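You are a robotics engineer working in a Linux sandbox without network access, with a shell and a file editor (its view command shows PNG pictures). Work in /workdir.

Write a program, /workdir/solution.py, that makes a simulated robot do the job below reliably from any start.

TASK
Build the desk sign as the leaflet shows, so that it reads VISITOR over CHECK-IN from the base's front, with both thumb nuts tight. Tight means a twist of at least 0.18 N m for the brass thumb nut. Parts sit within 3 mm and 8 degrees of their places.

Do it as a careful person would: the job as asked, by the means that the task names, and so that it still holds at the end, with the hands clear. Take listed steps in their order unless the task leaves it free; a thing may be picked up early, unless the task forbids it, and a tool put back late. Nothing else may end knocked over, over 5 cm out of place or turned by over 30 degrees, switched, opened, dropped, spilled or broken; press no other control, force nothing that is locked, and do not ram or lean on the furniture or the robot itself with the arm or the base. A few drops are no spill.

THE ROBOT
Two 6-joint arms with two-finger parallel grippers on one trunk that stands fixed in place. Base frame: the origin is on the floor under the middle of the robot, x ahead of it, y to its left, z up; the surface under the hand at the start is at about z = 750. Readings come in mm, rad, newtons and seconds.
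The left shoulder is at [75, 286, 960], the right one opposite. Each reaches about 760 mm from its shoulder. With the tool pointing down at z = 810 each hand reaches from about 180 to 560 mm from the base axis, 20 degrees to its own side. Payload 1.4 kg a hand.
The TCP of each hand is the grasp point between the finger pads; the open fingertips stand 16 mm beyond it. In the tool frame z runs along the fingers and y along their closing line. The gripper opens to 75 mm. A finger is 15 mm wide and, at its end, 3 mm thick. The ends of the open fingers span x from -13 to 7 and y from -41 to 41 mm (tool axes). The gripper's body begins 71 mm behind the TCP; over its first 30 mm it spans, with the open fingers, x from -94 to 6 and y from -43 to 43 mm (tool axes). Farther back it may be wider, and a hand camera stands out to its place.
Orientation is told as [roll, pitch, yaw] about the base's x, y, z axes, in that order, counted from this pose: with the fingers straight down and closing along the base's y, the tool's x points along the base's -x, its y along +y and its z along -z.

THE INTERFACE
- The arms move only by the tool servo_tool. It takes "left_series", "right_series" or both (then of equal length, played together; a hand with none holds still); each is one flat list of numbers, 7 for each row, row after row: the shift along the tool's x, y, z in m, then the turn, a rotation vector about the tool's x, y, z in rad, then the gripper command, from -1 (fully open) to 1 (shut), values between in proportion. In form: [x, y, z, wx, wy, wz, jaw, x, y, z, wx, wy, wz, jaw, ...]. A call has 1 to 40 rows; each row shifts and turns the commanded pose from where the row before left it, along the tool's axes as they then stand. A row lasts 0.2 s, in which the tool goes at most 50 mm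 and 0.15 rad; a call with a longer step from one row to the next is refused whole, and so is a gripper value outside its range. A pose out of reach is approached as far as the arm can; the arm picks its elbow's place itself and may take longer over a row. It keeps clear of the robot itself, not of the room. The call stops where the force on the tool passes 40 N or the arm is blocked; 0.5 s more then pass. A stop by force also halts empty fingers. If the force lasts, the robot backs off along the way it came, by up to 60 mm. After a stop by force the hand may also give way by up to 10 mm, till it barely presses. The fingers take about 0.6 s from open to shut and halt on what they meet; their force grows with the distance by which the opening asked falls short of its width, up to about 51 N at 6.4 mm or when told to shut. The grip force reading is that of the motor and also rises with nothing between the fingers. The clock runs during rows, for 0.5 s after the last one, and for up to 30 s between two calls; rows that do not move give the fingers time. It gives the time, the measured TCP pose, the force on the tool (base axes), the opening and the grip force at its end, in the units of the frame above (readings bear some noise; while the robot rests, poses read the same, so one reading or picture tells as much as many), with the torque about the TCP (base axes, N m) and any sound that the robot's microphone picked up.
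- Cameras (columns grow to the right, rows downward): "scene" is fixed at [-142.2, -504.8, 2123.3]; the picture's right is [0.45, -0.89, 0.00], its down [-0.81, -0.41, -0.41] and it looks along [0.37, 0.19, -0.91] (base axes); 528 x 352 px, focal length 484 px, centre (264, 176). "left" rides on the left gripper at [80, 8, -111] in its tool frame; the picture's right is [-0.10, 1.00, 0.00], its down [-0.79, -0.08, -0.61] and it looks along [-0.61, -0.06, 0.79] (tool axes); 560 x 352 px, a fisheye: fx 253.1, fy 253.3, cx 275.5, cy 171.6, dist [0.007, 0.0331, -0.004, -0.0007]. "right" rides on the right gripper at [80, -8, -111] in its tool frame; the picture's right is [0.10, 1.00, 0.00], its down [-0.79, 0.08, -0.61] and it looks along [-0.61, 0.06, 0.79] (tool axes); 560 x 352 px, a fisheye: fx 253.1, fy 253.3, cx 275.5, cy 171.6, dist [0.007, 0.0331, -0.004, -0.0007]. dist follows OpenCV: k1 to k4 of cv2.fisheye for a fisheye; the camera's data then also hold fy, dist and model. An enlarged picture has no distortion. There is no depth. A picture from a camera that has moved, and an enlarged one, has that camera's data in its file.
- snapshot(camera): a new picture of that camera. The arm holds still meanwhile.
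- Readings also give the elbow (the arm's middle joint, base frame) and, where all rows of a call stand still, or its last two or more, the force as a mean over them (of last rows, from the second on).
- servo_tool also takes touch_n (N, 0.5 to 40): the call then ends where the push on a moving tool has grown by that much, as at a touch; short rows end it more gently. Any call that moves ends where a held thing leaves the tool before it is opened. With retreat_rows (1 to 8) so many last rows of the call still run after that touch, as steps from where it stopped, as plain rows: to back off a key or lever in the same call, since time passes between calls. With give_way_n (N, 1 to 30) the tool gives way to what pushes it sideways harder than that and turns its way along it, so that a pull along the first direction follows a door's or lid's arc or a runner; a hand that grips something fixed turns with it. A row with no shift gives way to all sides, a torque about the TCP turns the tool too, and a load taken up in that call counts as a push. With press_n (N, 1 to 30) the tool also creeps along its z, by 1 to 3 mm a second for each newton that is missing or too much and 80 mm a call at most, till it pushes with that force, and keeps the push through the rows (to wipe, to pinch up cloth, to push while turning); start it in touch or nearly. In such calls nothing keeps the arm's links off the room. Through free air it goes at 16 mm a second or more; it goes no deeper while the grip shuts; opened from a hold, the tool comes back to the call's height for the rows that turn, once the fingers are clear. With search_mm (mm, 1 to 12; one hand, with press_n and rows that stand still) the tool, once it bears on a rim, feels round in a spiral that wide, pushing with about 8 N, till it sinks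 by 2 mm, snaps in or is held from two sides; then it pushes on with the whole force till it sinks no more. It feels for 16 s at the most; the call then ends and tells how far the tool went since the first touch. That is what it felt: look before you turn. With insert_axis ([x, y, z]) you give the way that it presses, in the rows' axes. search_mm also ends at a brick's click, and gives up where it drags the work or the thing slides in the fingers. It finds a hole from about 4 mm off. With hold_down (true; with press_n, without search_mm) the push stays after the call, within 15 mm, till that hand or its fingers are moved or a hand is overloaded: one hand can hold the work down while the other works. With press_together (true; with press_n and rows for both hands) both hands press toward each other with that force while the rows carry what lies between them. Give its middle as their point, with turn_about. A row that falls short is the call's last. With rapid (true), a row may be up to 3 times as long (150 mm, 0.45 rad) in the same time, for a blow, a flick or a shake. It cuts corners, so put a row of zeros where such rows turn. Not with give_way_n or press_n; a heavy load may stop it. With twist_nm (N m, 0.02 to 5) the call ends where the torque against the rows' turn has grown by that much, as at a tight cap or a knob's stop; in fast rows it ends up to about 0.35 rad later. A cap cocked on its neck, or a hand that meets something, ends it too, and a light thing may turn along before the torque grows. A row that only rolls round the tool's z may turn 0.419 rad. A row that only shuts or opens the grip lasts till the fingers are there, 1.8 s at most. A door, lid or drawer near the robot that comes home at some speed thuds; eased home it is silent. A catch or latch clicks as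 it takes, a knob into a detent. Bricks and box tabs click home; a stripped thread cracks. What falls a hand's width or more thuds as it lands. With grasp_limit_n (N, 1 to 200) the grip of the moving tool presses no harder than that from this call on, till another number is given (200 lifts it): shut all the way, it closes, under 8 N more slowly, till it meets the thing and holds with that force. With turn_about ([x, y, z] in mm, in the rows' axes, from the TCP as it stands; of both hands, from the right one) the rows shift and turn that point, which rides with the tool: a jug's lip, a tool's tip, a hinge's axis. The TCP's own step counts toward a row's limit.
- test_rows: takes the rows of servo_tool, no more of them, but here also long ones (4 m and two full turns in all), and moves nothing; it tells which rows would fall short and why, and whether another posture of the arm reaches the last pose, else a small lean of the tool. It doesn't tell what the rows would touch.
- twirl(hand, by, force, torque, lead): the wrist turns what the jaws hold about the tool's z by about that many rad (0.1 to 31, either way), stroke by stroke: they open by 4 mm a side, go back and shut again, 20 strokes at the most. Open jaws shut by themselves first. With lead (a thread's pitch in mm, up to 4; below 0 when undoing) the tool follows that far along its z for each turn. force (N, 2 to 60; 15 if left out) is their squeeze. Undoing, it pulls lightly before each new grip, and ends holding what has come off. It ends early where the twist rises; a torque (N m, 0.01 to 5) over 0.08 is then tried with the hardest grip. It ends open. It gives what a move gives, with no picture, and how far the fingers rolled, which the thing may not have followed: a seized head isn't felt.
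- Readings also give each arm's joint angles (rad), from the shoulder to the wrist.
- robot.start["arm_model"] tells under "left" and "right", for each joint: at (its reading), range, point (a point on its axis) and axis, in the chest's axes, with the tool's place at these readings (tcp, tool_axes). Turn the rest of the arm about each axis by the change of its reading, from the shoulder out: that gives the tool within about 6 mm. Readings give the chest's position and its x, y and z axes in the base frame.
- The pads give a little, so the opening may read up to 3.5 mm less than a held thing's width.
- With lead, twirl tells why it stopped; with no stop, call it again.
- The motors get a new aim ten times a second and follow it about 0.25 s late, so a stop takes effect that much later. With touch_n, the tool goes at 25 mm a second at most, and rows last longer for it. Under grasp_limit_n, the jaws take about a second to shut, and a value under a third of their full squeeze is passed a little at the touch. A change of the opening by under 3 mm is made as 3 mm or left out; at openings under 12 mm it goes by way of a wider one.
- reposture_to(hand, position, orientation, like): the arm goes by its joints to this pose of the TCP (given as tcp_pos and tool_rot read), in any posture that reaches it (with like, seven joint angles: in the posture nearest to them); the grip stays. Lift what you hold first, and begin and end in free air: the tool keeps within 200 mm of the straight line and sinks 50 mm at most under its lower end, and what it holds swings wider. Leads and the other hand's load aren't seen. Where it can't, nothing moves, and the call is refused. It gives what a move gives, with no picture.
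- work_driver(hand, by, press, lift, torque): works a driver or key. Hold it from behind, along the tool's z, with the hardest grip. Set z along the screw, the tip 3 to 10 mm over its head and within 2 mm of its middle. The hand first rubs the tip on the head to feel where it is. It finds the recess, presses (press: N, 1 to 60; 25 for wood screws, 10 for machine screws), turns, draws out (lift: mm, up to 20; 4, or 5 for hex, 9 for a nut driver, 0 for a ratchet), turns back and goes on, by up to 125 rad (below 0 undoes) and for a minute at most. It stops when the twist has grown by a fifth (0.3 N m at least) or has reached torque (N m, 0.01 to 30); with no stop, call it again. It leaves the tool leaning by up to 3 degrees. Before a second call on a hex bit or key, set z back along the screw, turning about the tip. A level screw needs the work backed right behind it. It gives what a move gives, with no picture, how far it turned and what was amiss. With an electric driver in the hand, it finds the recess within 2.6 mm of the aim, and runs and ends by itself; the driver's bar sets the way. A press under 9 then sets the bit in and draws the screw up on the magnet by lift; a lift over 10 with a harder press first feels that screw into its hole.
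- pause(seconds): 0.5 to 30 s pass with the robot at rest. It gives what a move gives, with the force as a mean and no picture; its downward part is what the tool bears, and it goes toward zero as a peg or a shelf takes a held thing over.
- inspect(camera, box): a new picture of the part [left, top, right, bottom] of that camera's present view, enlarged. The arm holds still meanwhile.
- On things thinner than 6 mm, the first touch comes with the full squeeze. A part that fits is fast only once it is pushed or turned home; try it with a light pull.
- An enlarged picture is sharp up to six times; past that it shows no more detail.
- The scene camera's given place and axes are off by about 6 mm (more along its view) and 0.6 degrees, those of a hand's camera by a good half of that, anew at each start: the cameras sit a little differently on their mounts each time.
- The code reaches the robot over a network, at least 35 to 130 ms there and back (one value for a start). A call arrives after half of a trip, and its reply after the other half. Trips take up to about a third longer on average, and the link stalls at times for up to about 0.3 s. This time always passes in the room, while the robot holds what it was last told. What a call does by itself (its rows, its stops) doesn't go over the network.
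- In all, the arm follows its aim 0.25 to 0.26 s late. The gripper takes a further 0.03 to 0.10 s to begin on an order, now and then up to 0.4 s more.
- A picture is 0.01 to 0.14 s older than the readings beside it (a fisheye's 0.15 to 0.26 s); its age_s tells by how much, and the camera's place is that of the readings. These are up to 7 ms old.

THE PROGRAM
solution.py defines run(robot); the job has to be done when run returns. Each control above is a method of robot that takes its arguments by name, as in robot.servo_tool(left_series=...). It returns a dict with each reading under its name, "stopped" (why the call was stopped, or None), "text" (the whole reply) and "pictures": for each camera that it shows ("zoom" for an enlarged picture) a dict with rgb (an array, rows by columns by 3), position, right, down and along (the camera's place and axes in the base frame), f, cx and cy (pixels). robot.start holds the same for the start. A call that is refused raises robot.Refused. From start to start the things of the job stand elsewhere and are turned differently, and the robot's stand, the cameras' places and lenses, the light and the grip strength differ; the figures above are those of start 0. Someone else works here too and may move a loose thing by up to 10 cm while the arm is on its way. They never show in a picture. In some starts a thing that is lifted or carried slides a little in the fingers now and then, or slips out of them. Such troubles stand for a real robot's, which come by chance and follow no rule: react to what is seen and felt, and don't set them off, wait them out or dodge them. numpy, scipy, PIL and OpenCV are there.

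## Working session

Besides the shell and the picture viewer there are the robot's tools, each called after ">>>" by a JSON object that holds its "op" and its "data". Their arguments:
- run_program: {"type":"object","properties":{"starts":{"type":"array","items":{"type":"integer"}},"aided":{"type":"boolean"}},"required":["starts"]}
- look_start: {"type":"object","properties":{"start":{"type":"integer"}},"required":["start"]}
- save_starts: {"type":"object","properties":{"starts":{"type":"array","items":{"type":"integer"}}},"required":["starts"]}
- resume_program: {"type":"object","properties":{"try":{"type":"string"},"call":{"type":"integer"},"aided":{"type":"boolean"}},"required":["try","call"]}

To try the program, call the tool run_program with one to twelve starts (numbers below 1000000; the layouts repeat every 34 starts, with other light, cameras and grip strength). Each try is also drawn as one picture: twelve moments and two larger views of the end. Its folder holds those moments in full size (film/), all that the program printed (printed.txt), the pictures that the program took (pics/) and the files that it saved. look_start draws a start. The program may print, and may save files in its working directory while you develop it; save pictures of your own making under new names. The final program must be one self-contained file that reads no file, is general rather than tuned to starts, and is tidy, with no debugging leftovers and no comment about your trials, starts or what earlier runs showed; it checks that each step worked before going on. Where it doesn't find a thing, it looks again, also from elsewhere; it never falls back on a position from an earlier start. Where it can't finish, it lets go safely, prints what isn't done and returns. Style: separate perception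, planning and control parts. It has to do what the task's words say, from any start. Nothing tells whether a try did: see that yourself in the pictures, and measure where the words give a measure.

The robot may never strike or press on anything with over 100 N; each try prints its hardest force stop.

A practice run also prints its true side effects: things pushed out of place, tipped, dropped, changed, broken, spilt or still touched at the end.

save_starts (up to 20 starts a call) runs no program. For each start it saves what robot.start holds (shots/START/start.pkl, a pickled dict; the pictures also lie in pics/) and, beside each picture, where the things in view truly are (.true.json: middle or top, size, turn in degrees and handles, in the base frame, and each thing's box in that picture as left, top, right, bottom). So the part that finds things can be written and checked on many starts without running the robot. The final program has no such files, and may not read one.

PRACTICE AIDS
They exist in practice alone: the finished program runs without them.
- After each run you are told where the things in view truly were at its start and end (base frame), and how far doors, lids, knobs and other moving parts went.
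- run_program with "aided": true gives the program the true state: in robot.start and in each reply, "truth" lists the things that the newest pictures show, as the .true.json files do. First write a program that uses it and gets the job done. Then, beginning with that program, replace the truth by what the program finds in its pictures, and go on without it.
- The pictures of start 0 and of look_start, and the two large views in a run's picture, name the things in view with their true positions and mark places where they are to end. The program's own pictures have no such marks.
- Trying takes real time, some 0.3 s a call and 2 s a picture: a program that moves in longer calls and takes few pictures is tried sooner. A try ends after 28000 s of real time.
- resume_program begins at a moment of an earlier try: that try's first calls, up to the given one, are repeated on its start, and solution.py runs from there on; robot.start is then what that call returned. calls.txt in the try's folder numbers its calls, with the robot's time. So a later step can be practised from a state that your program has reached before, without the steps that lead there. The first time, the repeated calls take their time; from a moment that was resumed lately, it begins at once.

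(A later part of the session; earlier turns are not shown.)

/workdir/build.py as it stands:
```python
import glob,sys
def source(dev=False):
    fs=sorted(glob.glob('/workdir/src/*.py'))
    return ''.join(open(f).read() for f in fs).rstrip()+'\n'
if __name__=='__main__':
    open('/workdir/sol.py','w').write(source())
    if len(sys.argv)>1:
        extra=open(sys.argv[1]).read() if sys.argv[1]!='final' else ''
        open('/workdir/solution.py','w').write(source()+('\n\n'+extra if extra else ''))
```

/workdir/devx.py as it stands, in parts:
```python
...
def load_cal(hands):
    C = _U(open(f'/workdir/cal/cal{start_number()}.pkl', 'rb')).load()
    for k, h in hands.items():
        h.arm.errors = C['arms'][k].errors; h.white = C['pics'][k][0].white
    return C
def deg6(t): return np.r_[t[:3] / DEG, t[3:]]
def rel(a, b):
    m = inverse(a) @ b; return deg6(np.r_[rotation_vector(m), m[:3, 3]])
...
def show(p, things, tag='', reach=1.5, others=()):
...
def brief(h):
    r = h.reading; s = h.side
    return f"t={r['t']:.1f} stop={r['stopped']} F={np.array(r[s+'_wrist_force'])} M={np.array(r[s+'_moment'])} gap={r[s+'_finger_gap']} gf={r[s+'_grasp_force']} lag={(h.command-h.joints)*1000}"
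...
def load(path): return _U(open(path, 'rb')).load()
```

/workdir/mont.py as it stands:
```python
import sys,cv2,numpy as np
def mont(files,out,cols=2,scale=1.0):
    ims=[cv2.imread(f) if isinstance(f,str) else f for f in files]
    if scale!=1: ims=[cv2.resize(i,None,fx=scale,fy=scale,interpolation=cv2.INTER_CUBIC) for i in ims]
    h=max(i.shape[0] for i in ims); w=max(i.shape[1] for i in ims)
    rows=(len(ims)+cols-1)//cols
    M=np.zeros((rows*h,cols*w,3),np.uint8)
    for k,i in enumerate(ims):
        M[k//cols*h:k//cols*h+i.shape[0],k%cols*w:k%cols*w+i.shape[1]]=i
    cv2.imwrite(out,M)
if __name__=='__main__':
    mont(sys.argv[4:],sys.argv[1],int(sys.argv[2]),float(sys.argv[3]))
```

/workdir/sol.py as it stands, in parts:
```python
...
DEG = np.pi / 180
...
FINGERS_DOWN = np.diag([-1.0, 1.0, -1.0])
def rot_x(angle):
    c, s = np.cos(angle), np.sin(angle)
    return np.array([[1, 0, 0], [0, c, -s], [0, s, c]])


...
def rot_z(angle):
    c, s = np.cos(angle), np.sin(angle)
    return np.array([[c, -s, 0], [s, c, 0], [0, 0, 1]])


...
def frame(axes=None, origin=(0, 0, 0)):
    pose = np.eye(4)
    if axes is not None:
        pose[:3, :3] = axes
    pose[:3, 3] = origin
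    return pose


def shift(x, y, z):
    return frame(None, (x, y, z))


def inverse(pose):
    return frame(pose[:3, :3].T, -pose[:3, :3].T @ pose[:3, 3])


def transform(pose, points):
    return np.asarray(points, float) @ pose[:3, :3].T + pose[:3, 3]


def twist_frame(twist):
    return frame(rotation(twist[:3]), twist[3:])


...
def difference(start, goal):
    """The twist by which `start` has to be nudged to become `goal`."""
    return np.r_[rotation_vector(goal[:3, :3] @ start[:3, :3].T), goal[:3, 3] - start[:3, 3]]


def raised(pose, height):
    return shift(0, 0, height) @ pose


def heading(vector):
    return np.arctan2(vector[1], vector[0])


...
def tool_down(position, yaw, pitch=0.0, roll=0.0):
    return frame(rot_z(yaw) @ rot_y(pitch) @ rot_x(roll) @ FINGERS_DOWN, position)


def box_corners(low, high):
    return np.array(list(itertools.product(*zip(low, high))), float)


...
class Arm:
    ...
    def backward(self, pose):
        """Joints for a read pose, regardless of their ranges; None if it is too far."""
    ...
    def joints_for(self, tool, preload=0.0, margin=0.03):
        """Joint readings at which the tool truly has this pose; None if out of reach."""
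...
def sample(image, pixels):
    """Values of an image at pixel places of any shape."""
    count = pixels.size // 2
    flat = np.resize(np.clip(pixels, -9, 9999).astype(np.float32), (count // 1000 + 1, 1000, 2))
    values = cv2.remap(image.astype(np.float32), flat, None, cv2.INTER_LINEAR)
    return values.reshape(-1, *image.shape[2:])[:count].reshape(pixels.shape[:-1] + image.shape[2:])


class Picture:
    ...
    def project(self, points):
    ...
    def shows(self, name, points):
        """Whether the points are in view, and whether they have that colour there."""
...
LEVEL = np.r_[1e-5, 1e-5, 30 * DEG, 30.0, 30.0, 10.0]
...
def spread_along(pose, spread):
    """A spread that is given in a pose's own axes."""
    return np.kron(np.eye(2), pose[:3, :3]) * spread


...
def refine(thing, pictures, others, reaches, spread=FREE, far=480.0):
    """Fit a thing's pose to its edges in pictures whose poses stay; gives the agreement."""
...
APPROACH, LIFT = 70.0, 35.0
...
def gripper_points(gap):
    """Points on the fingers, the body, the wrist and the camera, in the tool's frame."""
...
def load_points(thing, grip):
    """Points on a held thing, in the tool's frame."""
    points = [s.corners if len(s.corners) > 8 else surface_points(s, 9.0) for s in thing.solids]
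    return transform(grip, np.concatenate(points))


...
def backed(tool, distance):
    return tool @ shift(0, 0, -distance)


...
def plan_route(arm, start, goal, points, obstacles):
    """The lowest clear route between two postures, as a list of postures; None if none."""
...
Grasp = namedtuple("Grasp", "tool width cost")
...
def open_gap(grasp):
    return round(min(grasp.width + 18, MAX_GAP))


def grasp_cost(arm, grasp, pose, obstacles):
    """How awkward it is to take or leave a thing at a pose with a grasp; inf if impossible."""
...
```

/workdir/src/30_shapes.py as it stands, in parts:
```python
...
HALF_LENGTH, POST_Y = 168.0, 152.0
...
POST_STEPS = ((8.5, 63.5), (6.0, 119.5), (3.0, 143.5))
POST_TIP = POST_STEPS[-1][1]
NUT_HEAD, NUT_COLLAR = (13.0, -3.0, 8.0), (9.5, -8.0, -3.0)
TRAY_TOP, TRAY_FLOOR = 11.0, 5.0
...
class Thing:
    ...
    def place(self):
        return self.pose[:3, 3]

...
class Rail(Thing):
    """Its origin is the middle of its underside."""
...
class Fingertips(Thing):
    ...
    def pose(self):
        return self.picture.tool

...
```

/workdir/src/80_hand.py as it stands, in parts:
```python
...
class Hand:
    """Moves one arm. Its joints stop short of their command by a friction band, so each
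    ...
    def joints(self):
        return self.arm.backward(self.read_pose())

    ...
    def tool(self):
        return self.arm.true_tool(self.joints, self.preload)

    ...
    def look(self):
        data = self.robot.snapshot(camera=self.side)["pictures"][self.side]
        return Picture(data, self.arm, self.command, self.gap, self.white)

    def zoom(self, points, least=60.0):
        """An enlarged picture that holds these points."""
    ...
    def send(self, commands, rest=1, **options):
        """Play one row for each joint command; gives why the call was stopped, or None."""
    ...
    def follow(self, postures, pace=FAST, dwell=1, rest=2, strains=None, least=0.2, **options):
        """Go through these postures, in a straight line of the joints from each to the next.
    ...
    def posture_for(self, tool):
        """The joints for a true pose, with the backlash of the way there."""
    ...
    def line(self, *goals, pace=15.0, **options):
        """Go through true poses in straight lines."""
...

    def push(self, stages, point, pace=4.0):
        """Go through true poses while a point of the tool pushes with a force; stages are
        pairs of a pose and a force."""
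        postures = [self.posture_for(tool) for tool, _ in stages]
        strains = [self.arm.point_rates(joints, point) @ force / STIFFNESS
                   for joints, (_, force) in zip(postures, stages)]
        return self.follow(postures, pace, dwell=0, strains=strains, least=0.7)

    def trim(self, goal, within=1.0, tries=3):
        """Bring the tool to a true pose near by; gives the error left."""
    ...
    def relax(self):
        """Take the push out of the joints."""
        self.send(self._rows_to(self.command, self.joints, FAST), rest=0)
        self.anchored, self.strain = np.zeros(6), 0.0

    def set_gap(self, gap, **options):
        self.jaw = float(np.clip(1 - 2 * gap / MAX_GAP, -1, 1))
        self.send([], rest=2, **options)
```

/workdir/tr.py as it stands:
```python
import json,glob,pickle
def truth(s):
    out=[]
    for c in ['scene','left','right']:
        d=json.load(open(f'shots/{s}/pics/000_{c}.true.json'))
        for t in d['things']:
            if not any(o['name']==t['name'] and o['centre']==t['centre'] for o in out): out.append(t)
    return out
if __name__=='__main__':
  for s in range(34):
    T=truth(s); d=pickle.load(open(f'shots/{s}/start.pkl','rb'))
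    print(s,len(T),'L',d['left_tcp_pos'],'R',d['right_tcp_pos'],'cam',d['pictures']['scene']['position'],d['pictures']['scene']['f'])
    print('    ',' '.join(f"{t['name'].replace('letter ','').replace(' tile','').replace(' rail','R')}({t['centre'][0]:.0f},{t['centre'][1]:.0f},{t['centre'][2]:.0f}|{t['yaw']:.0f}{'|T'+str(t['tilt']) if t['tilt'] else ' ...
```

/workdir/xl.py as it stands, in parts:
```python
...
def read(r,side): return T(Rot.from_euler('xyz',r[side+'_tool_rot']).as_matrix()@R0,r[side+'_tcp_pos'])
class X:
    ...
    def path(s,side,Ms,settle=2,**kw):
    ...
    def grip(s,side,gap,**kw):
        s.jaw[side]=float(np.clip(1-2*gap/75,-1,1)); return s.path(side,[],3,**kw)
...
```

View /tmp/m.png

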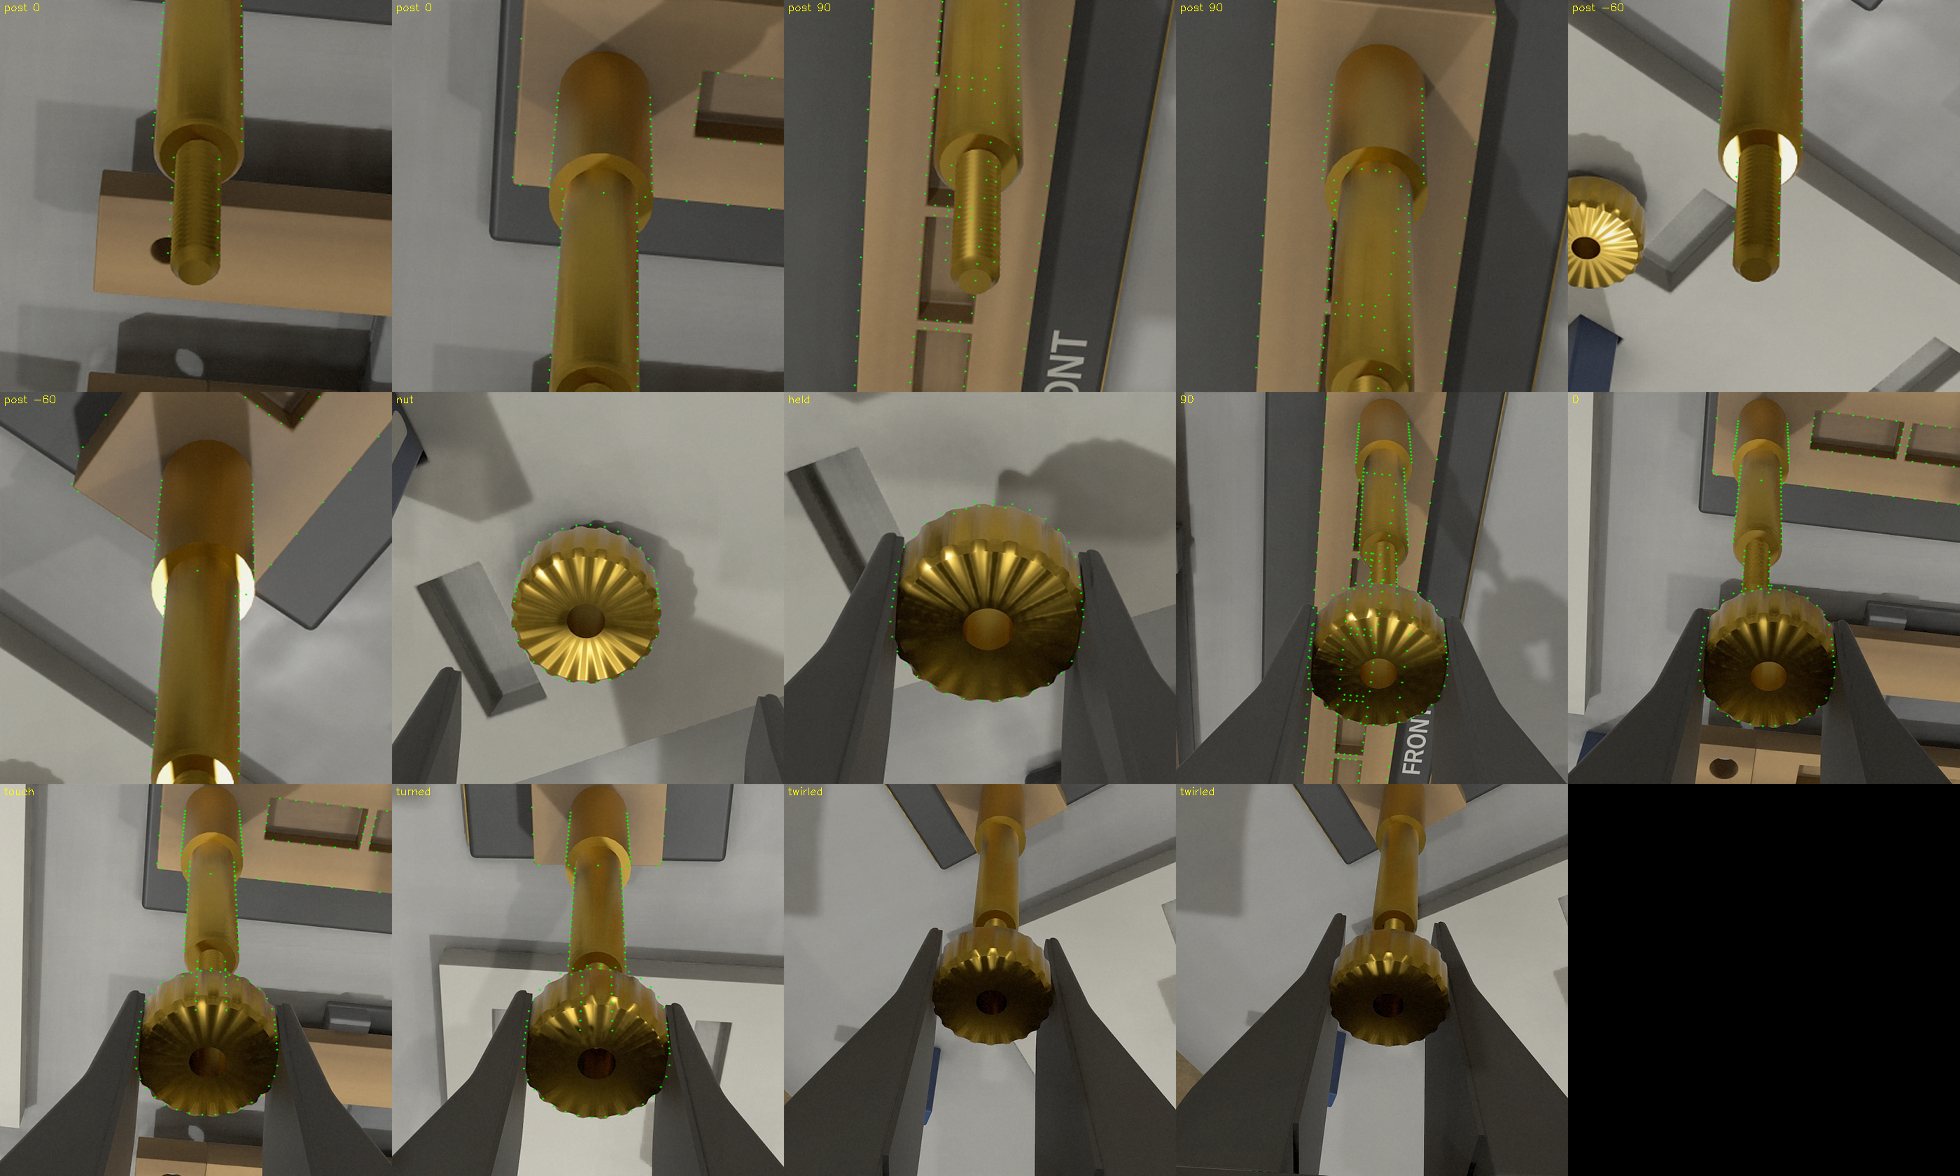

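```bash
cd /workdir; sed -i 's/NUT_HEAD, NUT_COLLAR = (13.0, -3.0, 8.0)/NUT_HEAD, NUT_COLLAR = (12.7, -3.0, 8.0)/' src/30_shapes.py
sed -i 's/    def push(self, stages, point, pace=4.0):/    def push(self, stages, point, pace=4.0, **options):/; s/strains=strains, least=0.7)/strains=strains, least=0.7, **options)/' src/80_hand.py
cat > e4.py <<'E'
exec(open('/workdir/devx.py').read())
def run(robot):
    H = {k: Hand(robot, k) for k in ('left', 'right')}; C = load_cal(H); h = H['right']
    base = C['base']; things = [base, *C['rails'], *C['tiles'], *C['nuts'], *C['trays'], C['leaflet'], C['stand']]
    H['left'].follow([H['left'].arm.backward(tool_down((200, 520, 985), 55 * DEG))])
    def travel(tool):
        pts = gripper_points(round(h.gap))
        if h.held: pts = np.r_[pts, load_points(h.held, h.grip)]
        t0 = time.time(); route = plan_route(h.arm, h.joints, h.posture_for(tool), pts, [t for t in things if t is not h.held])
        h.follow(route, pace=35 if h.held else 60); print('  travel', len(route), round(time.time() - t0, 1), rel(tool, h.tool))
    for slotted in (True, False):
        rail = [Rail(r.pose, r.slotted) for r in C['rails'] if r.slotted == slotted][0]; things = [t for t in things if not (isinstance(t, Rail) and t.slotted == slotted)] + [rail]
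        if rail.pose[0, 0] < 0: rail.pose = rail.pose @ frame(rot_z(np.pi))
        others = [x for x in things if x is not rail]
        gs = [Grasp(shift(0, -97, -2) @ frame(rot_x(a * DEG) @ rot_z(np.pi / 2) @ FINGERS_DOWN) @ shift(0, 0, -16), 28, a / 30) for a in (0, 10, 20)]
        g = min(gs, key=lambda g: grasp_cost(h.arm, g, rail.pose, others)); print('RAIL', g.cost, grasp_cost(h.arm, g, rail.pose, others), rail.place); h.jaw = 1 - 2 * open_gap(g) / 75
        travel(backed(rail.pose @ g.tool, 60)); p = h.look(); old = rail.pose
        print(' rail', refine(rail, [p], others, (6, 3, 2), np.r_[LEVEL[:5], 1]), deg6(difference(old, rail.pose)))
        h.line(rail.pose @ g.tool); print(' trim', h.trim(rail.pose @ g.tool, 1.2))
        h.set_gap(0); nominal = inverse(g.tool); d = rel(nominal, inverse(h.tool) @ rail.pose); print(' grip', d, brief(h))
        h.grip = nominal @ twist_frame(np.r_[d[0] * DEG, 0, 0, 0, d[4], d[5]]); h.held = rail
        h.line(raised(h.tool, LIFT)); print(brief(h))
        def in_hand(p):
            rail.pose = p.tool @ h.grip
            fit = refine(rail, [p], [], (3, 2, 1), spread_along(p.tool, np.r_[.5 * DEG, 1.5 * DEG, .5 * DEG, 1.5, .5, 1]))
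            h.grip = inverse(p.tool) @ rail.pose; print(f'  hand {fit:.2f}', rel(nominal, h.grip))
        p = h.look(); in_hand(p); show(p, [rail], 'held')
        level = POST_STEPS[1][1] if slotted else POST_TIP; seat = POST_STEPS[0 if slotted else 1][1]
        def at(x, y, z, far, yaw=0): return base.pose @ frame(rot_z(yaw / 304) @ rot_x((far - z) / 304), (x, y - POST_Y, level + z)) @ shift(0, POST_Y, 0) @ inverse(h.grip)
        def felt(): return (transform(inverse(base.pose) @ h.tool @ h.grip, [(0, -POST_Y, 0), (0, POST_Y, 0)]) - [(0, -POST_Y, level), (0, POST_Y, level)]).ravel()
        top = POST_TIP - level
        travel(at(-30, 0, top + 30, top + 30)); h.line(at(-30, 0, top + 10, top + 12))
        p = h.look(); in_hand(p); old = base.pose
        print(' base', refine(base, [p], [x for x in things if x is not base], (3, 2, 1), np.r_[1e-5, 1e-5, .5 * DEG, 3, 3, 1]), deg6(difference(old, base.pose)), felt()); show(p, [rail, base], 'beside')
        h.line(at(0, 0, top + 6, top + 10), pace=10); h.trim(at(0, 0, top + 6, top + 10), 1.0); print(' above', felt())
        if slotted: h.line(at(0, 0, 4, 12), pace=6); h.trim(at(0, 0, 4, 12), 1.0); print(' over', felt())
        p = h.zoom(transform(h.tool @ h.grip, box_corners((-18, -170, 0), (18, -134, 14)))); show(p, [], 'hole')
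        near, far = (transform(h.grip, (0, y, 0)) for y in (-POST_Y, POST_Y))
        h.push([(at(0, 0, -5, 7), (0, 0, 0))], near, 3); print(' near', felt(), brief(h))
        h.push([(at(0, 0, -6, -9), (0, 0, 0))], far, 4); print(' far', felt(), brief(h))
        h.push([(at(0, 0, -6, -9, w), (0, 0, 0)) for w in (9, -9, 0)], far, 3); print(' swept', felt(), brief(h))
        z = seat - level
        h.line(at(0, 0, z + 1, z + 1), pace=6, strains=None); print(' down', felt(), brief(h))
        h.push([(at(0, 0, z - 1, z - 1), (0, 0, -2))], transform(h.grip, (0, -60, 0)), 3); print(' seated', felt(), brief(h))
        h.relax(); h.set_gap(open_gap(g)); h.held = None; rail.pose = base.pose @ shift(0, 0, seat); h.line(backed(h.tool, 75))
        p = h.look(); old = rail.pose; print(' check', refine(rail, [p], others, (4, 2, 1), np.r_[[1 * DEG] * 3, 3, 3, 3]), deg6(difference(old, rail.pose))); show(p, [rail, base], 'after')
    nut = min(C['nuts'], key=lambda n: n.place[1]); others = [x for x in things if x is not nut]
    nut.pose = frame(None, nut.place)
    gs = [Grasp(frame(rot_z(a * DEG) @ FINGERS_DOWN, (0, 0, 12)), 26, 0) for a in range(0, 360, 15)]
    g = min(gs, key=lambda g: grasp_cost(h.arm, g, nut.pose, others)); h.jaw = 1 - 2 * open_gap(g) / 75
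    travel(backed(nut.pose @ g.tool, 45))
    p = h.zoom(transform(nut.pose, box_corners((-20, -20, -10), (20, 20, 10)))); old = nut.pose
    print('nut', refine(nut, [p], others, (6, 3, 2), np.r_[1e-5, 1e-5, 1e-5, 9, 9, .7]), deg6(difference(old, nut.pose)))
    h.line(nut.pose @ g.tool); h.trim(nut.pose @ g.tool, 1.0)
    h.set_gap(0); nominal = inverse(g.tool)
    m = inverse(h.tool) @ nut.pose; h.grip = frame(nominal[:3, :3], m[:3, 3] * (1, 0, 1)); h.held = nut
    h.line(raised(h.tool, LIFT))
    def in_hand(p):
        nut.pose = p.tool @ h.grip
        fit = refine(nut, [p], [], (3, 2, 1), spread_along(p.tool, np.r_[.5 * DEG, 1.5 * DEG, 1e-5, 1, .5, 1]))
        new = inverse(p.tool) @ nut.pose; print(f'  hand {fit:.2f}', new[:3, 3], new[:3, 2]); return new
    def above(z, yaw): return tool_down(transform(base.pose, (0, -POST_Y, POST_TIP + z + 8)), yaw * DEG) @ shift(*-h.grip[:3, 3])
    def felt(): return transform(inverse(base.pose) @ h.tool @ h.grip, (0, 0, -8)) - (0, -POST_Y, POST_TIP)
    def measure(tag):
        p = h.zoom(np.r_[transform(h.tool @ h.grip, box_corners((-15, -15, -10), (15, 15, 10))), transform(base.pose, box_corners((-9, -161, 60), (9, -143, 140)))])
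        h.grip = in_hand(p); old = base.pose
        print(tag, 'base', refine(base, [p], [x for x in things if x is not base], (3, 2, 1), np.r_[1e-5, 1e-5, 1e-5, 2, 2, .5]), deg6(difference(old, base.pose))[3:], 'felt', felt()); show(p, [nut, base], tag)
    travel(above(30, 90)); h.line(above(16, 90)); measure('90'); h.line(above(3, 90), pace=4); print('trim', h.trim(above(3, 90), .7, 4), felt())
    pt = h.grip[:3, 3]
    h.push([(above(-6, 90), (0, 0, 0))], pt, 3); print('touch', felt(), brief(h))
    h.push([(above(-10, 90), (0, 0, -3))], pt, 3); print('press', felt(), brief(h))
    z = felt()[2]
    stop = h.push([(above(z - .5, a), (0, 0, -3)) for a in range(82, -101, -8)], pt, 60, twist_nm=.25); print('turned', felt(), brief(h))
    h.grip = shift(0, 0, 12)
    for k in range(14):
        h.relax(); h.set_gap(50); z = -12
        h.follow([h.posture_for(above(z, a)) for a in range(-100, 101, 10)], dwell=0); f = felt()
        if k % 3 == 0:
            p = h.zoom(transform(base.pose, box_corners((-20, -172, 120), (20, -132, 155)))); nut.pose = base.pose @ shift(0, -POST_Y, 141)
            print('  height', refine(nut, [p], [], (5, 3, 2), np.r_[1e-5, 1e-5, 1e-5, .1, .1, 5]), nut.place[2] - 750); show(p, [nut], 'stroke')
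        h.set_gap(0)
        stop = h.push([(above(z, a), (0, 0, -1)) for a in range(92, -101, -8)], pt, 60, twist_nm=.25); print('stroke', k, f, felt(), brief(h), round(h.joints[5], 2))
        if stop: break
    print(h.reading['text'][-500:])
    yaw = heading(-h.tool[:3, 0]) / DEG
    if yaw < -50:
        h.set_gap(50); h.follow([h.posture_for(above(z, a)) for a in np.arange(yaw, 1, 10)], dwell=0); h.set_gap(0); yaw = heading(-h.tool[:3, 0]) / DEG
    q0 = h.joints
    for k in range(1, 16):
        h.send([h.command + (0, 0, 0, 0, 0, 0) if 0 else h.arm.joints_for(above(z, yaw - 2 * k)) + (0, 0, 0, 0, 0, .01)], rest=2); print('tighten', 2 * k, round(heading(-h.tool[:3, 0]) / DEG - yaw, 1), brief(h), re.findall('sound.*', h.reading['text']))
    h.relax(); h.set_gap(50); h.line(raised(h.tool, 50)); print(' ' * 3000)
E
python build.py e4.py
```

```text
(no output)
```

>>> {"op": "run_program", "data": {"starts": [5]}}

```text
start 5: the program ran to its end; ended at 162 s after 94 calls; force stops 0; side effects: none; picture: runs/019_start5/film.png
truly, at the start (base frame, mm): slotted rail middle [516.0, -150.0, 771.0], turned -90.0 degrees; top rail middle [454.0, -150.0, 769.0], turned -90.0 degrees; letter c tile middle [244.0, 169.0, 774.0], turned -66.0 degrees; letter h tile middle [400.0, -449.0, 779.0], turned -93.0 degrees; letter e tile middle [584.0, 92.0, 774.0], turned 25.0 degrees; letter c tile middle [243.0, -409.0, 774.0], turned -49.0 degrees; letter k tile middle [516.0, -410.0, 774.0], turned -56.0 degrees; dash tile middle [217.0, 88.0, 774.0], turned 69.0 degrees; letter i tile middle [400.0, 150.0, 779.0], turned -90.0 degrees; letter n tile middle [267.0, -95.0, 774.0], turned -80.0 degrees; letter v tile middle [356.0,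 311.0, 774.0], turned -171.0 degrees; letter i tile middle [472.0, -504.0, 779.0], turned -93.0 degrees; letter s tile middle [475.0, 202.0, 779.0], turned -90.0 degrees; letter i tile middle [239.0, -220.0, 774.0], turned -13.0 degrees; letter t tile middle [256.0, 23.0, 774.0], turned -75.0 degrees; letter o tile middle [532.0, -356.0, 774.0], turned 85.0 degrees
truly, at the end (base frame, mm): slotted rail middle [360.0, -150.0, 821.0], turned -90.0 degrees; top rail middle [424.0, -164.0, 755.0], turned -90.0 degrees; letter c tile middle [244.0, 169.0, 774.0], turned -66.0 degrees; letter h tile middle [400.0, -449.0, 779.0], turned -93.0 degrees; letter e tile middle [584.0, 92.0, 774.0], turned 25.0 degrees; letter c tile middle [243.0, -409.0, 774.0], turned -49.0 degrees; letter k tile middle [516.0, -410.0, 774.0], turned -56.0 degrees; dash tile middle [217.0, 88.0, 774.0], turned 69.0 degrees; letter i tile middle [400.0, 150.0, 779.0], turned -90.0 degrees; letter n tile middle [267.0, -95.0, 774.0], turned -80.0 degrees; letter v tile middle [356.0, 311.0, 774.0], turned -171.0 degrees; letter i tile middle [472.0, -504.0, 779.0], turned -93.0 degrees; letter s tile middle [475.0, 202.0, 779.0], turned -90.0 degrees; letter i tile middle [239.0, -220.0, 774.0], turned -13.0 degrees; letter t tile middle [256.0, 23.0, 774.0], turned -75.0 degrees; letter o tile middle [532.0, -356.0, 774.0], turned 85.0 degrees
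```

```bash
cd /workdir; cat runs/019_start5/printed.txt | cut -c1-400 | sed 's/  */ /g; s/ gf=[0-9.]*//'; python mont.py /tmp/m.png 4 0.45 runs/019_start5/dbg_*.png
```

```text
RAIL 0.0 0.7593698914352883 [ 517.9 -156.13 763.93]
 travel 1 2.4 [ 0.06 -0.37 -0.31 -2.8 1.32 -0.29]
 rail 0.9563046832580042 [ 0. 0. 0.08 0.17 -1.29 0.3 ]
 trim 2.417985144632432
 grip [ 0.31 0.09 -0.17 0.04 1.18 -1.32] t=15.6 stop=None F=[ 3.5 -0.2 6.8] M=[0.06 0.11 0. ] gap=27.4 lag=[ 3.1 17.43 12.14 -2.74 11.25 -7.69]
t=17.4 stop=None F=[-1.4 -0.1 -3.2] M=[-0.11 -0.03 -0.07] gap=27.4 lag=[ 3.66 -15. -15.55 10. 11.92 -9.12]
 hand 0.87 [ 0.49 0.19 -0.22 0.61 3.57 -1.84]
 travel 2 5.2 [ 0.67 0.42 0.37 1.47 0.91 -2.85]
 hand 0.78 [ 0.33 0.12 -0.26 0.72 3.48 -1.97]
 base 0.8269750918796431 [-0. -0. -0.1 1.09 -0.08 -0.8 ] [-30.55 0.49 34.72 -33.21 0.47 36.37]
 above [ 0.3 -0.18 30.49 -0.7 -0.2 33.79]
 over [ 0.21 0.72 4.43 1.46 0.58 13.6 ]
 near [ 0.36 -0.25 -4.14 -0.83 -0.48 7.72] t=33.8 stop=None F=[-0.1 1.1 2.8] M=[-0.16 0.01 -0.07] gap=27.4 lag=[ -3.52 18.11 17.15 -11.8 10.6 -5.69]
 far [-0.51 -0.84 -6.19 -0.69 -0.84 -7.78] t=35.8 stop=None F=[-0.3 -1. 1.8] M=[0. 0.04 0.08] gap=27.4 lag=[ 8.75 20.32 14.54 -8.22 -14.89 15.43]
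 swept [-0.29 -0.67 -6.5 -0.33 -0.67 -8.69] t=38.8 stop=None F=[ 5.5 1. -0.7] M=[-0.04 0.09 -0.08] gap=27.4 lag=[ 8.08 -18.95 17.26 -12.08 -14.26 -3.5 ]
 down [ -0.5 -0.25 -54.8 -0.43 -0.25 -55.28] t=41.8 stop=None F=[-0.1 -0.1 2.8] M=[-0.1 0.04 0. ] gap=27.4 lag=[-4.02 16.75 15.37 -8.56 10.15 -2.98]
 seated [ -0.37 -0.35 -55. -0.31 -0.35 -55.48] t=43.2 stop=None F=[3.3 2. 8.9] M=[ 0.06 0.06 -0.06] gap=27.4 lag=[ -3.95 27.32 24.8 -18.99 11.41 -2.92]
 check 0.7135925372165353 [-0.6 -0.12 0.21 -1.49 -0.61 3.38]
RAIL 0.0 0.6817856945962335 [ 455.71 -155.56 763.86]
 travel 1 2.8 [-0.3 -0.2 -0.07 -1.81 1.86 -0.43]
 rail 0.9246431034957417 [ 0. 0. 0.76 2.83 -0.86 -1.28]
 trim 2.9775694310795258
 grip [ 0.25 1.08 -0.07 -5.45 1.18 -2.41] t=58.4 stop=None F=[-2.3 0.2 10.1] M=[ 0.13 0.14 -0.07] gap=27.2 lag=[-2.15 15.63 17.57 4.54 15.97 -6.55]
t=60.2 stop=None F=[-1.4 -0.1 -4.1] M=[-0.08 -0.09 -0.04] gap=27.2 lag=[ -1.61 -17.1 -14.91 9.35 10.32 -4.85]
 hand 0.96 [ 0.55 -0.06 0.78 -0.91 0.8 -1.83]
 travel 2 4.6 [ 1.14 -0.63 -0.59 -5.04 -32.22 -34. ]
 hand 0.08 [ 0.46 -0.03 1.35 -0.69 1.03 -1.81]
 base 0.8256764749015705 [-0. -0. 0.09 -0.05 0.4 0.1 ] [-28.81 -0.01 9.6 -32.27 -0.03 11.42]
 above [ 0.5 -0.35 6.18 1.85 -0.4 11.32]
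 near [ 0.54 0.46 -4.73 0.33 0.24 6.97] t=74.2 stop=None F=[4.7 2.5 1. ] M=[-0.06 0.02 -0.07] gap=0.0 lag=[ -7.05 -16.98 15.87 -7.78 11.94 -11.95]
 far [ -0.77 -0.53 -6.61 -0.54 -0.55 -10.43] t=76.0 stop=None F=[ 0.1 -0.4 2.9] M=[0.04 0.1 0.03] gap=0.0 lag=[ 5. 15.73 12.58 -8.91 -8.52 9.7 ]
 swept [ 0.6 0.65 -6.99 0.83 0.62 -11.2 ] t=79.0 stop=None F=[4.7 1.9 0.9] M=[-0.04 0.04 -0.07] gap=0.0 lag=[ 2.36 -23.84 17.99 -7.54 13.75 -12.18]
 down [ 0.42 -0.12 -23.34 -0.62 -0.13 -25.18] t=81.0 stop=None F=[0.4 0.5 2.4] M=[-0.07 0.04 -0.05] gap=0.0 lag=[ -5.14 16.43 14.79 -8.97 10.32 -10.63]
 seated [ -1.44 -0.34 -28.09 -1.59 -0.34 -27.7 ] t=82.3 stop=None F=[0.3 1.6 2.6] M=[-0.12 0.04 -0.08] gap=0.0 lag=[-3.15 16.78 16.76 -7.9 6.95 -8.54]
 check 0.7593974356261267 [ 0.35 -0.03 -0.2 1.01 -0.52 -16.31]
 travel 2 3.5 [-0.15 0.23 0.51 3.45 -0.54 0.81]
nut 0.36697719561410314 [ 0. 0. -0. 0.68 -0.27 1.07]
 travel 3 3.7 [-0.47 0.01 -0.51 -0.07 1.18 0.53]
 hand 0.32 [ 1.52 -0.18 11.92] [ 0. 0. -1.]
90 base 0.9206393474547552 [-0.34 -1.75 0.12] felt [ 1.74 0.77 17.28]
trim 0.3582525105620414 [ 0.2 -0.07 3.32]
touch [-0. -0.33 -5.99] t=115.1 stop=None F=[-0.8 0. 2.4] M=[ 0.14 -0.4 0.06] gap=24.6 lag=[ 3.09 11.69 19.45 -15.34 -5.57 -11.75]
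press [ 0.06 -0.41 -6.25] t=116.9 stop=None F=[ 2.5 0.4 10.9] M=[ 0.09 -0.16 0.04] gap=24.6 lag=[ -4.99 20.23 40.67 -34.13 25.89 -9.79]
turned [ 0.1 2.03 -6.03] t=124.4 stop=None F=[ 4.3 -0.6 4.5] M=[-0.1 -0.19 0.09] gap=24.6 lag=[-4.66 -4.45 22.03 -9.46 -8.4 19.52]
 height 0.11080173224928873 143.32113379800649
stroke 0 [1.82 0.38 3.39] [ 0.63 -0.64 3.3 ] t=139.9 stop=stopped in row 5 (right hand): the torque grew by the amount asked; the commanded pose is now the measured one F=[2.2 0.7 1. ] M=[ 0.06 -0.45 -0.09] gap=24.5 lag=[0. 0. 0. 0. 0. 0.] -1.49
ght_wrist_force: [2.2, 0.7, 1.0]
right_moment: [0.06, -0.45, -0.09]
right_finger_gap: 24.5
right_grasp_force: 56.3
right_joint angles: [0.127, 0.173, 0.0, 1.967, 1.016, 1.564, -1.489]
right_elbow: [125.0, -291.9, 1220.0]
right joints allow a turn about the tool's z of: [3.84, -0.349]
chest position: [0.1, 0.0, 959.9]
chest axes: [[1.0, 0.0, 0.0001], [0.0, 1.0, 0.0], [-0.0001, 0.0, 1.0]]
stopped in row 5 (right hand): the torque grew by the amount asked; the commanded pose is now the measured one
tighten 2 1.4 t=141.1 stop=None F=[2.2 0.5 0.3] M=[-0.03 -0.43 0.08] gap=24.6 lag=[ 0.69 -0.95 -2.34 -5.46 2.36 68.59] []
tighten 4 -0.4 t=142.3 stop=None F=[2.4 0.1 0.1] M=[0.02 0.05 0.08] gap=24.6 lag=[ 0.95 2.44 -6.16 -3.75 1.05 73.77] []
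tighten 6 -2.1 t=143.5 stop=None F=[ 2.2 -0.1 0.7] M=[-0.03 0.37 0.09] gap=24.5 lag=[ 0.25 9.29 -14.49 4.05 0.38 77.93] []
tighten 8 -3.7 t=144.6 stop=None F=[-0.5 -0.5 -0.2] M=[-0.02 0.48 0.1 ] gap=24.5 lag=[ -1.53 14.35 -20.46 8.9 2.76 82.01] []
tighten 10 -5.5 t=145.8 stop=None F=[-2.1 0.3 0. ] M=[-0.1 0.43 0.08] gap=24.5 lag=[ -0.97 18.85 -25.89 11. 2.87 85.47] []
tighten 12 -7.5 t=147.0 stop=None F=[-3.2 -0.1 -0.6] M=[0.02 0.41 0.09] gap=24.5 lag=[ -2.47 23.23 -31.62 16.48 3.68 83.85] []
tighten 14 -9.6 t=148.2 stop=None F=[-0.5 -1.6 -0.2] M=[0.06 0.43 0.06] gap=24.5 lag=[ -3.39 19.57 -28.15 14.44 5.24 80.85] []
tighten 16 -11.6 t=149.4 stop=None F=[-2.7 -0.9 0.6] M=[0.03 0.4 0.09] gap=24.5 lag=[ -3.27 24.95 -33.51 18. 4.18 79.85] []
tighten 18 -13.6 t=150.6 stop=None F=[-1.4 -1. 0.5] M=[0.02 0.42 0.07] gap=24.5 lag=[ -4.83 19.56 -28.51 15.72 6.55 78.22] []
tighten 20 -15.5 t=151.7 stop=None F=[-3.8 -1.4 0.7] M=[0.04 0.49 0.08] gap=24.5 lag=[ -5.28 24.08 -33.49 18.49 6.35 79.67] []
tighten 22 -17.4 t=152.9 stop=None F=[-4.7 -0.3 -0.2] M=[0.02 0.39 0.11] gap=24.6 lag=[ -6.07 25.94 -35.88 20.96 7.22 80.78] []
tighten 24 -19.4 t=154.1 stop=None F=[-3.7 -0.8 -0.2] M=[-0.01 0.42 0.09] gap=24.6 lag=[ -6.44 26. -36.08 21.16 7.4 81.31] []
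tighten 26 -21.4 t=155.3 stop=None F=[-3.5 0.2 0.6] M=[-0.02 0.33 0.11] gap=24.5 lag=[ -7.45 20.52 -30.85 18.36 9.44 79.23] []
tighten 28 -23.3 t=156.5 stop=None F=[-2.9 0.1 0.7] M=[-0.01 0.44 0.1 ] gap=24.5 lag=[ -7.86 24.26 -35.21 21.66 8.66 81.71] []
tighten 30 -25.3 t=157.7 stop=None F=[-2.7 -0.6 0.7] M=[-0.03 0.33 0.09] gap=24.5 lag=[ -7.33 21.7 -32.38 20.15 6.99 81.15] []
 
```

View /tmp/m.png

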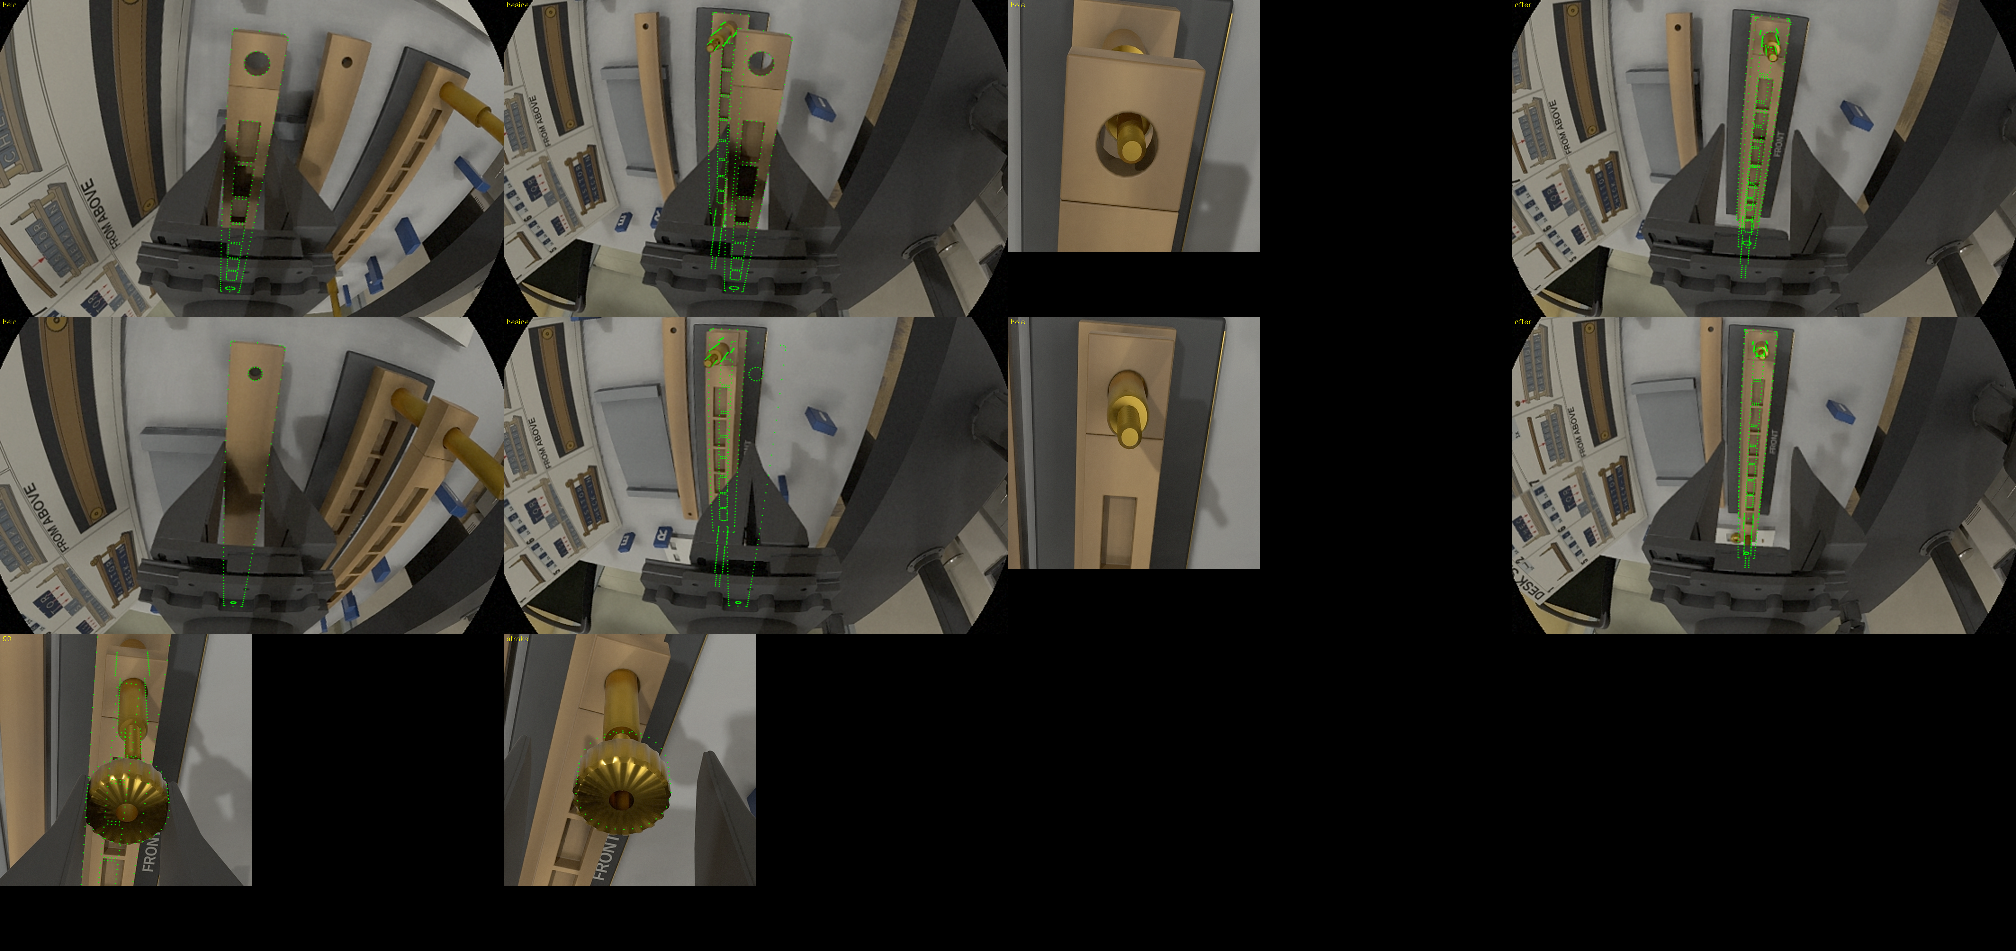

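```bash
cd /workdir; sed -n 20,36p runs/019_start5/calls.txt | cut -c1-260; ls runs/019_start5/film runs/019_start5/pics | head -40
```

```text
20 35.8 s servo_tool
21 38.8 s servo_tool
22 41.8 s servo_tool
23 43.2 s servo_tool
24 44.0 s servo_tool
25 45.2 s servo_tool
26 47.8 s servo_tool
27 47.9 s snapshot
28 50.8 s servo_tool
29 50.8 s snapshot
30 53.2 s servo_tool
31 54.6 s servo_tool
32 56.0 s servo_tool
33 57.2 s servo_tool
34 58.4 s servo_tool
35 60.2 s servo_tool
36 60.3 s snapshot
runs/019_start5/film:
00_0s.png
01_14s.png
02_28s.png
03_48s.png
04_58s.png
05_70s.png
06_82s.png
07_97s.png
08_109s.png
09_135s.png
10_151s.png
11_162s.png

runs/019_start5/pics:
000_left.json
000_left.png
000_right.json
000_right.png
000_scene.json
000_scene.png
004_right.json
004_right.png
012_right.json
012_right.png
016_right.json
016_right.png
022_zoom.json
022_zoom.png
034_right.json
034_right.png
036_right.json
036_right.png
045_right.json
045_right.png
049_right.json
049_right.png
053_zoom.json
053_zoom.png
064_right.json
```

View /workdir/runs/019_start5/film.png

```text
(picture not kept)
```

```bash
cd /workdir; cat > /tmp/o.py <<'E'
from off import *
class U(pickle.Unpickler):
    def find_class(s,m,n): return getattr(sol,n) if hasattr(sol,n) and m in('sol','__main__') else super().find_class(m,n)
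ims=[]
for s in (5,0,3,16):
    C=U(open(f'cal/cal{s}.pkl','rb')).load(); b=C['base']; pics=C['pics']['left']+C['pics']['right']
    X,Y=np.meshgrid(np.arange(230,-60,-1.),np.arange(200,-200,-1.),indexing='ij'); P=transform(b.pose,np.stack([X,Y,0*X+14],-1))
    acc=np.zeros(X.shape+(3,)); W=np.zeros(X.shape)+1e-30
    for p in pics:
        seen,_=p.shows('blue',P); d=np.linalg.norm(P-p.eye,axis=-1); w=seen*(300/d)**10
        acc+=w[...,None]*sample(p.rgb,p.project(P)); W+=w
    im=np.clip(acc/W[...,None]*1.5,0,255).astype('u1')[...,::-1].copy()
    for y in range(-200,200,50): cv2.line(im,(200-y,0),(200-y,8),(0,255,0))
    for x in range(-50,230,50): cv2.line(im,(0,230-x),(8,230-x),(0,255,0))
    ims.append(im); print(s,[(r.slotted,transform(inverse(b.pose),r.place)) for r in C['rails']])
mont(ims,'/tmp/m.png',2,2)
E
PYTHONPATH=/workdir python /tmp/o.py; python - <<'E'
import sys; sys.path.insert(0,'/workdir')
from tr import truth
for s in range(34):
    t={x['name']:x for x in truth(s)}
    print(s,[(k[:3],[round(v) for v in t[k]['centre']],round(t[k].get('turn',t[k].get('turned',0)) or 0)) for k in t if 'rail' in k],end='; ' if s%2==0 else '\n')
E
```

```text
0 [('slo', [465, -249, 771], 0), ('top', [403, -247, 769], 0)]; 1 [('slo', [566, -200, 771], 0), ('top', [504, -200, 769], 0)]
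2 [('slo', [515, -266, 771], 0), ('top', [453, -267, 769], 0)]; 3 [('slo', [567, -183, 771], 0), ('top', [505, -181, 769], 0)]
4 [('slo', [528, -176, 771], 0), ('top', [454, -200, 769], 0)]; 5 [('slo', [516, -150, 771], 0), ('top', [454, -150, 769], 0)]
6 [('slo', [466, -200, 771], 0), ('top', [404, -200, 769], 0)]; 7 [('slo', [567, -248, 771], 0), ('top', [505, -252, 769], 0)]
8 [('slo', [516, -245, 771], 0), ('top', [454, -247, 769], 0)]; 9 [('slo', [466, -200, 771], 0), ('top', [404, -200, 769], 0)]
10 [('slo', [567, -215, 771], 0), ('top', [505, -216, 769], 0)]; 11 [('slo', [517, -84, 771], 0), ('top', [455, -89, 769], 0)]
12 [('slo', [466, -185, 771], 0), ('top', [404, -185, 769], 0)]; 13 [('slo', [516, -150, 771], 0), ('top', [454, -150, 769], 0)]
14 [('slo', [466, -250, 771], 0), ('top', [404, -250, 769], 0)]; 15 [('slo', [466, -150, 771], 0), ('top', [404, -150, 769], 0)]
16 [('slo', [515, -99, 771], 0), ('top', [453, -101, 769], 0)]; 17 [('slo', [516, -155, 771], 0), ('top', [454, -155, 769], 0)]
18 [('slo', [565, -199, 771], 0), ('top', [503, -202, 769], 0)]; 19 [('slo', [466, -150, 771], 0), ('top', [404, -150, 769], 0)]
20 [('slo', [516, -146, 771], 0), ('top', [454, -143, 769], 0)]; 21 [('slo', [516, -250, 771], 0), ('top', [454, -250, 769], 0)]
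22 [('slo', [566, -229, 771], 0), ('top', [504, -227, 769], 0)]; 23 [('slo', [516, -100, 771], 0), ('top', [454, -100, 769], 0)]
24 [('slo', [566, -250, 771], 0), ('top', [504, -250, 769], 0)]; 25 [('slo', [532, -174, 771], 0), ('top', [470, -170, 769], 0)]
26 [('slo', [516, -250, 771], 0), ('top', [454, -250, 769], 0)]; 27 [('slo', [466, -254, 771], 0), ('top', [404, -253, 769], 0)]
28 [('slo', [466, -200, 771], 0), ('top', [404, -200, 769], 0)]; 29 [('slo', [466, -200, 771], 0), ('top', [404, -200, 769], 0)]
30 [('slo', [566, -200, 771], 0), ('top', [504, -200, 769], 0)]; 31 [('slo', [478, -75, 771], 0), ('top', [404, -100, 769], 0)]
32 [('slo', [566, -300, 771], 0), ('top', [504, -300, 769], 0)]; 33 [('slo', [515, -250, 771], 0), ('top', [453, -247, 769], 0)]Traceback (most recent call last):
  File "/tmp/o.py", line 1, in <module>
    from off import *
  File "/workdir/off.py", line 5, in <module>
    from sol import *
  File "/workdir/sol.py", line 12, in <module>
    import cv2
ModuleNotFoundError: No module named 'cv2'
```

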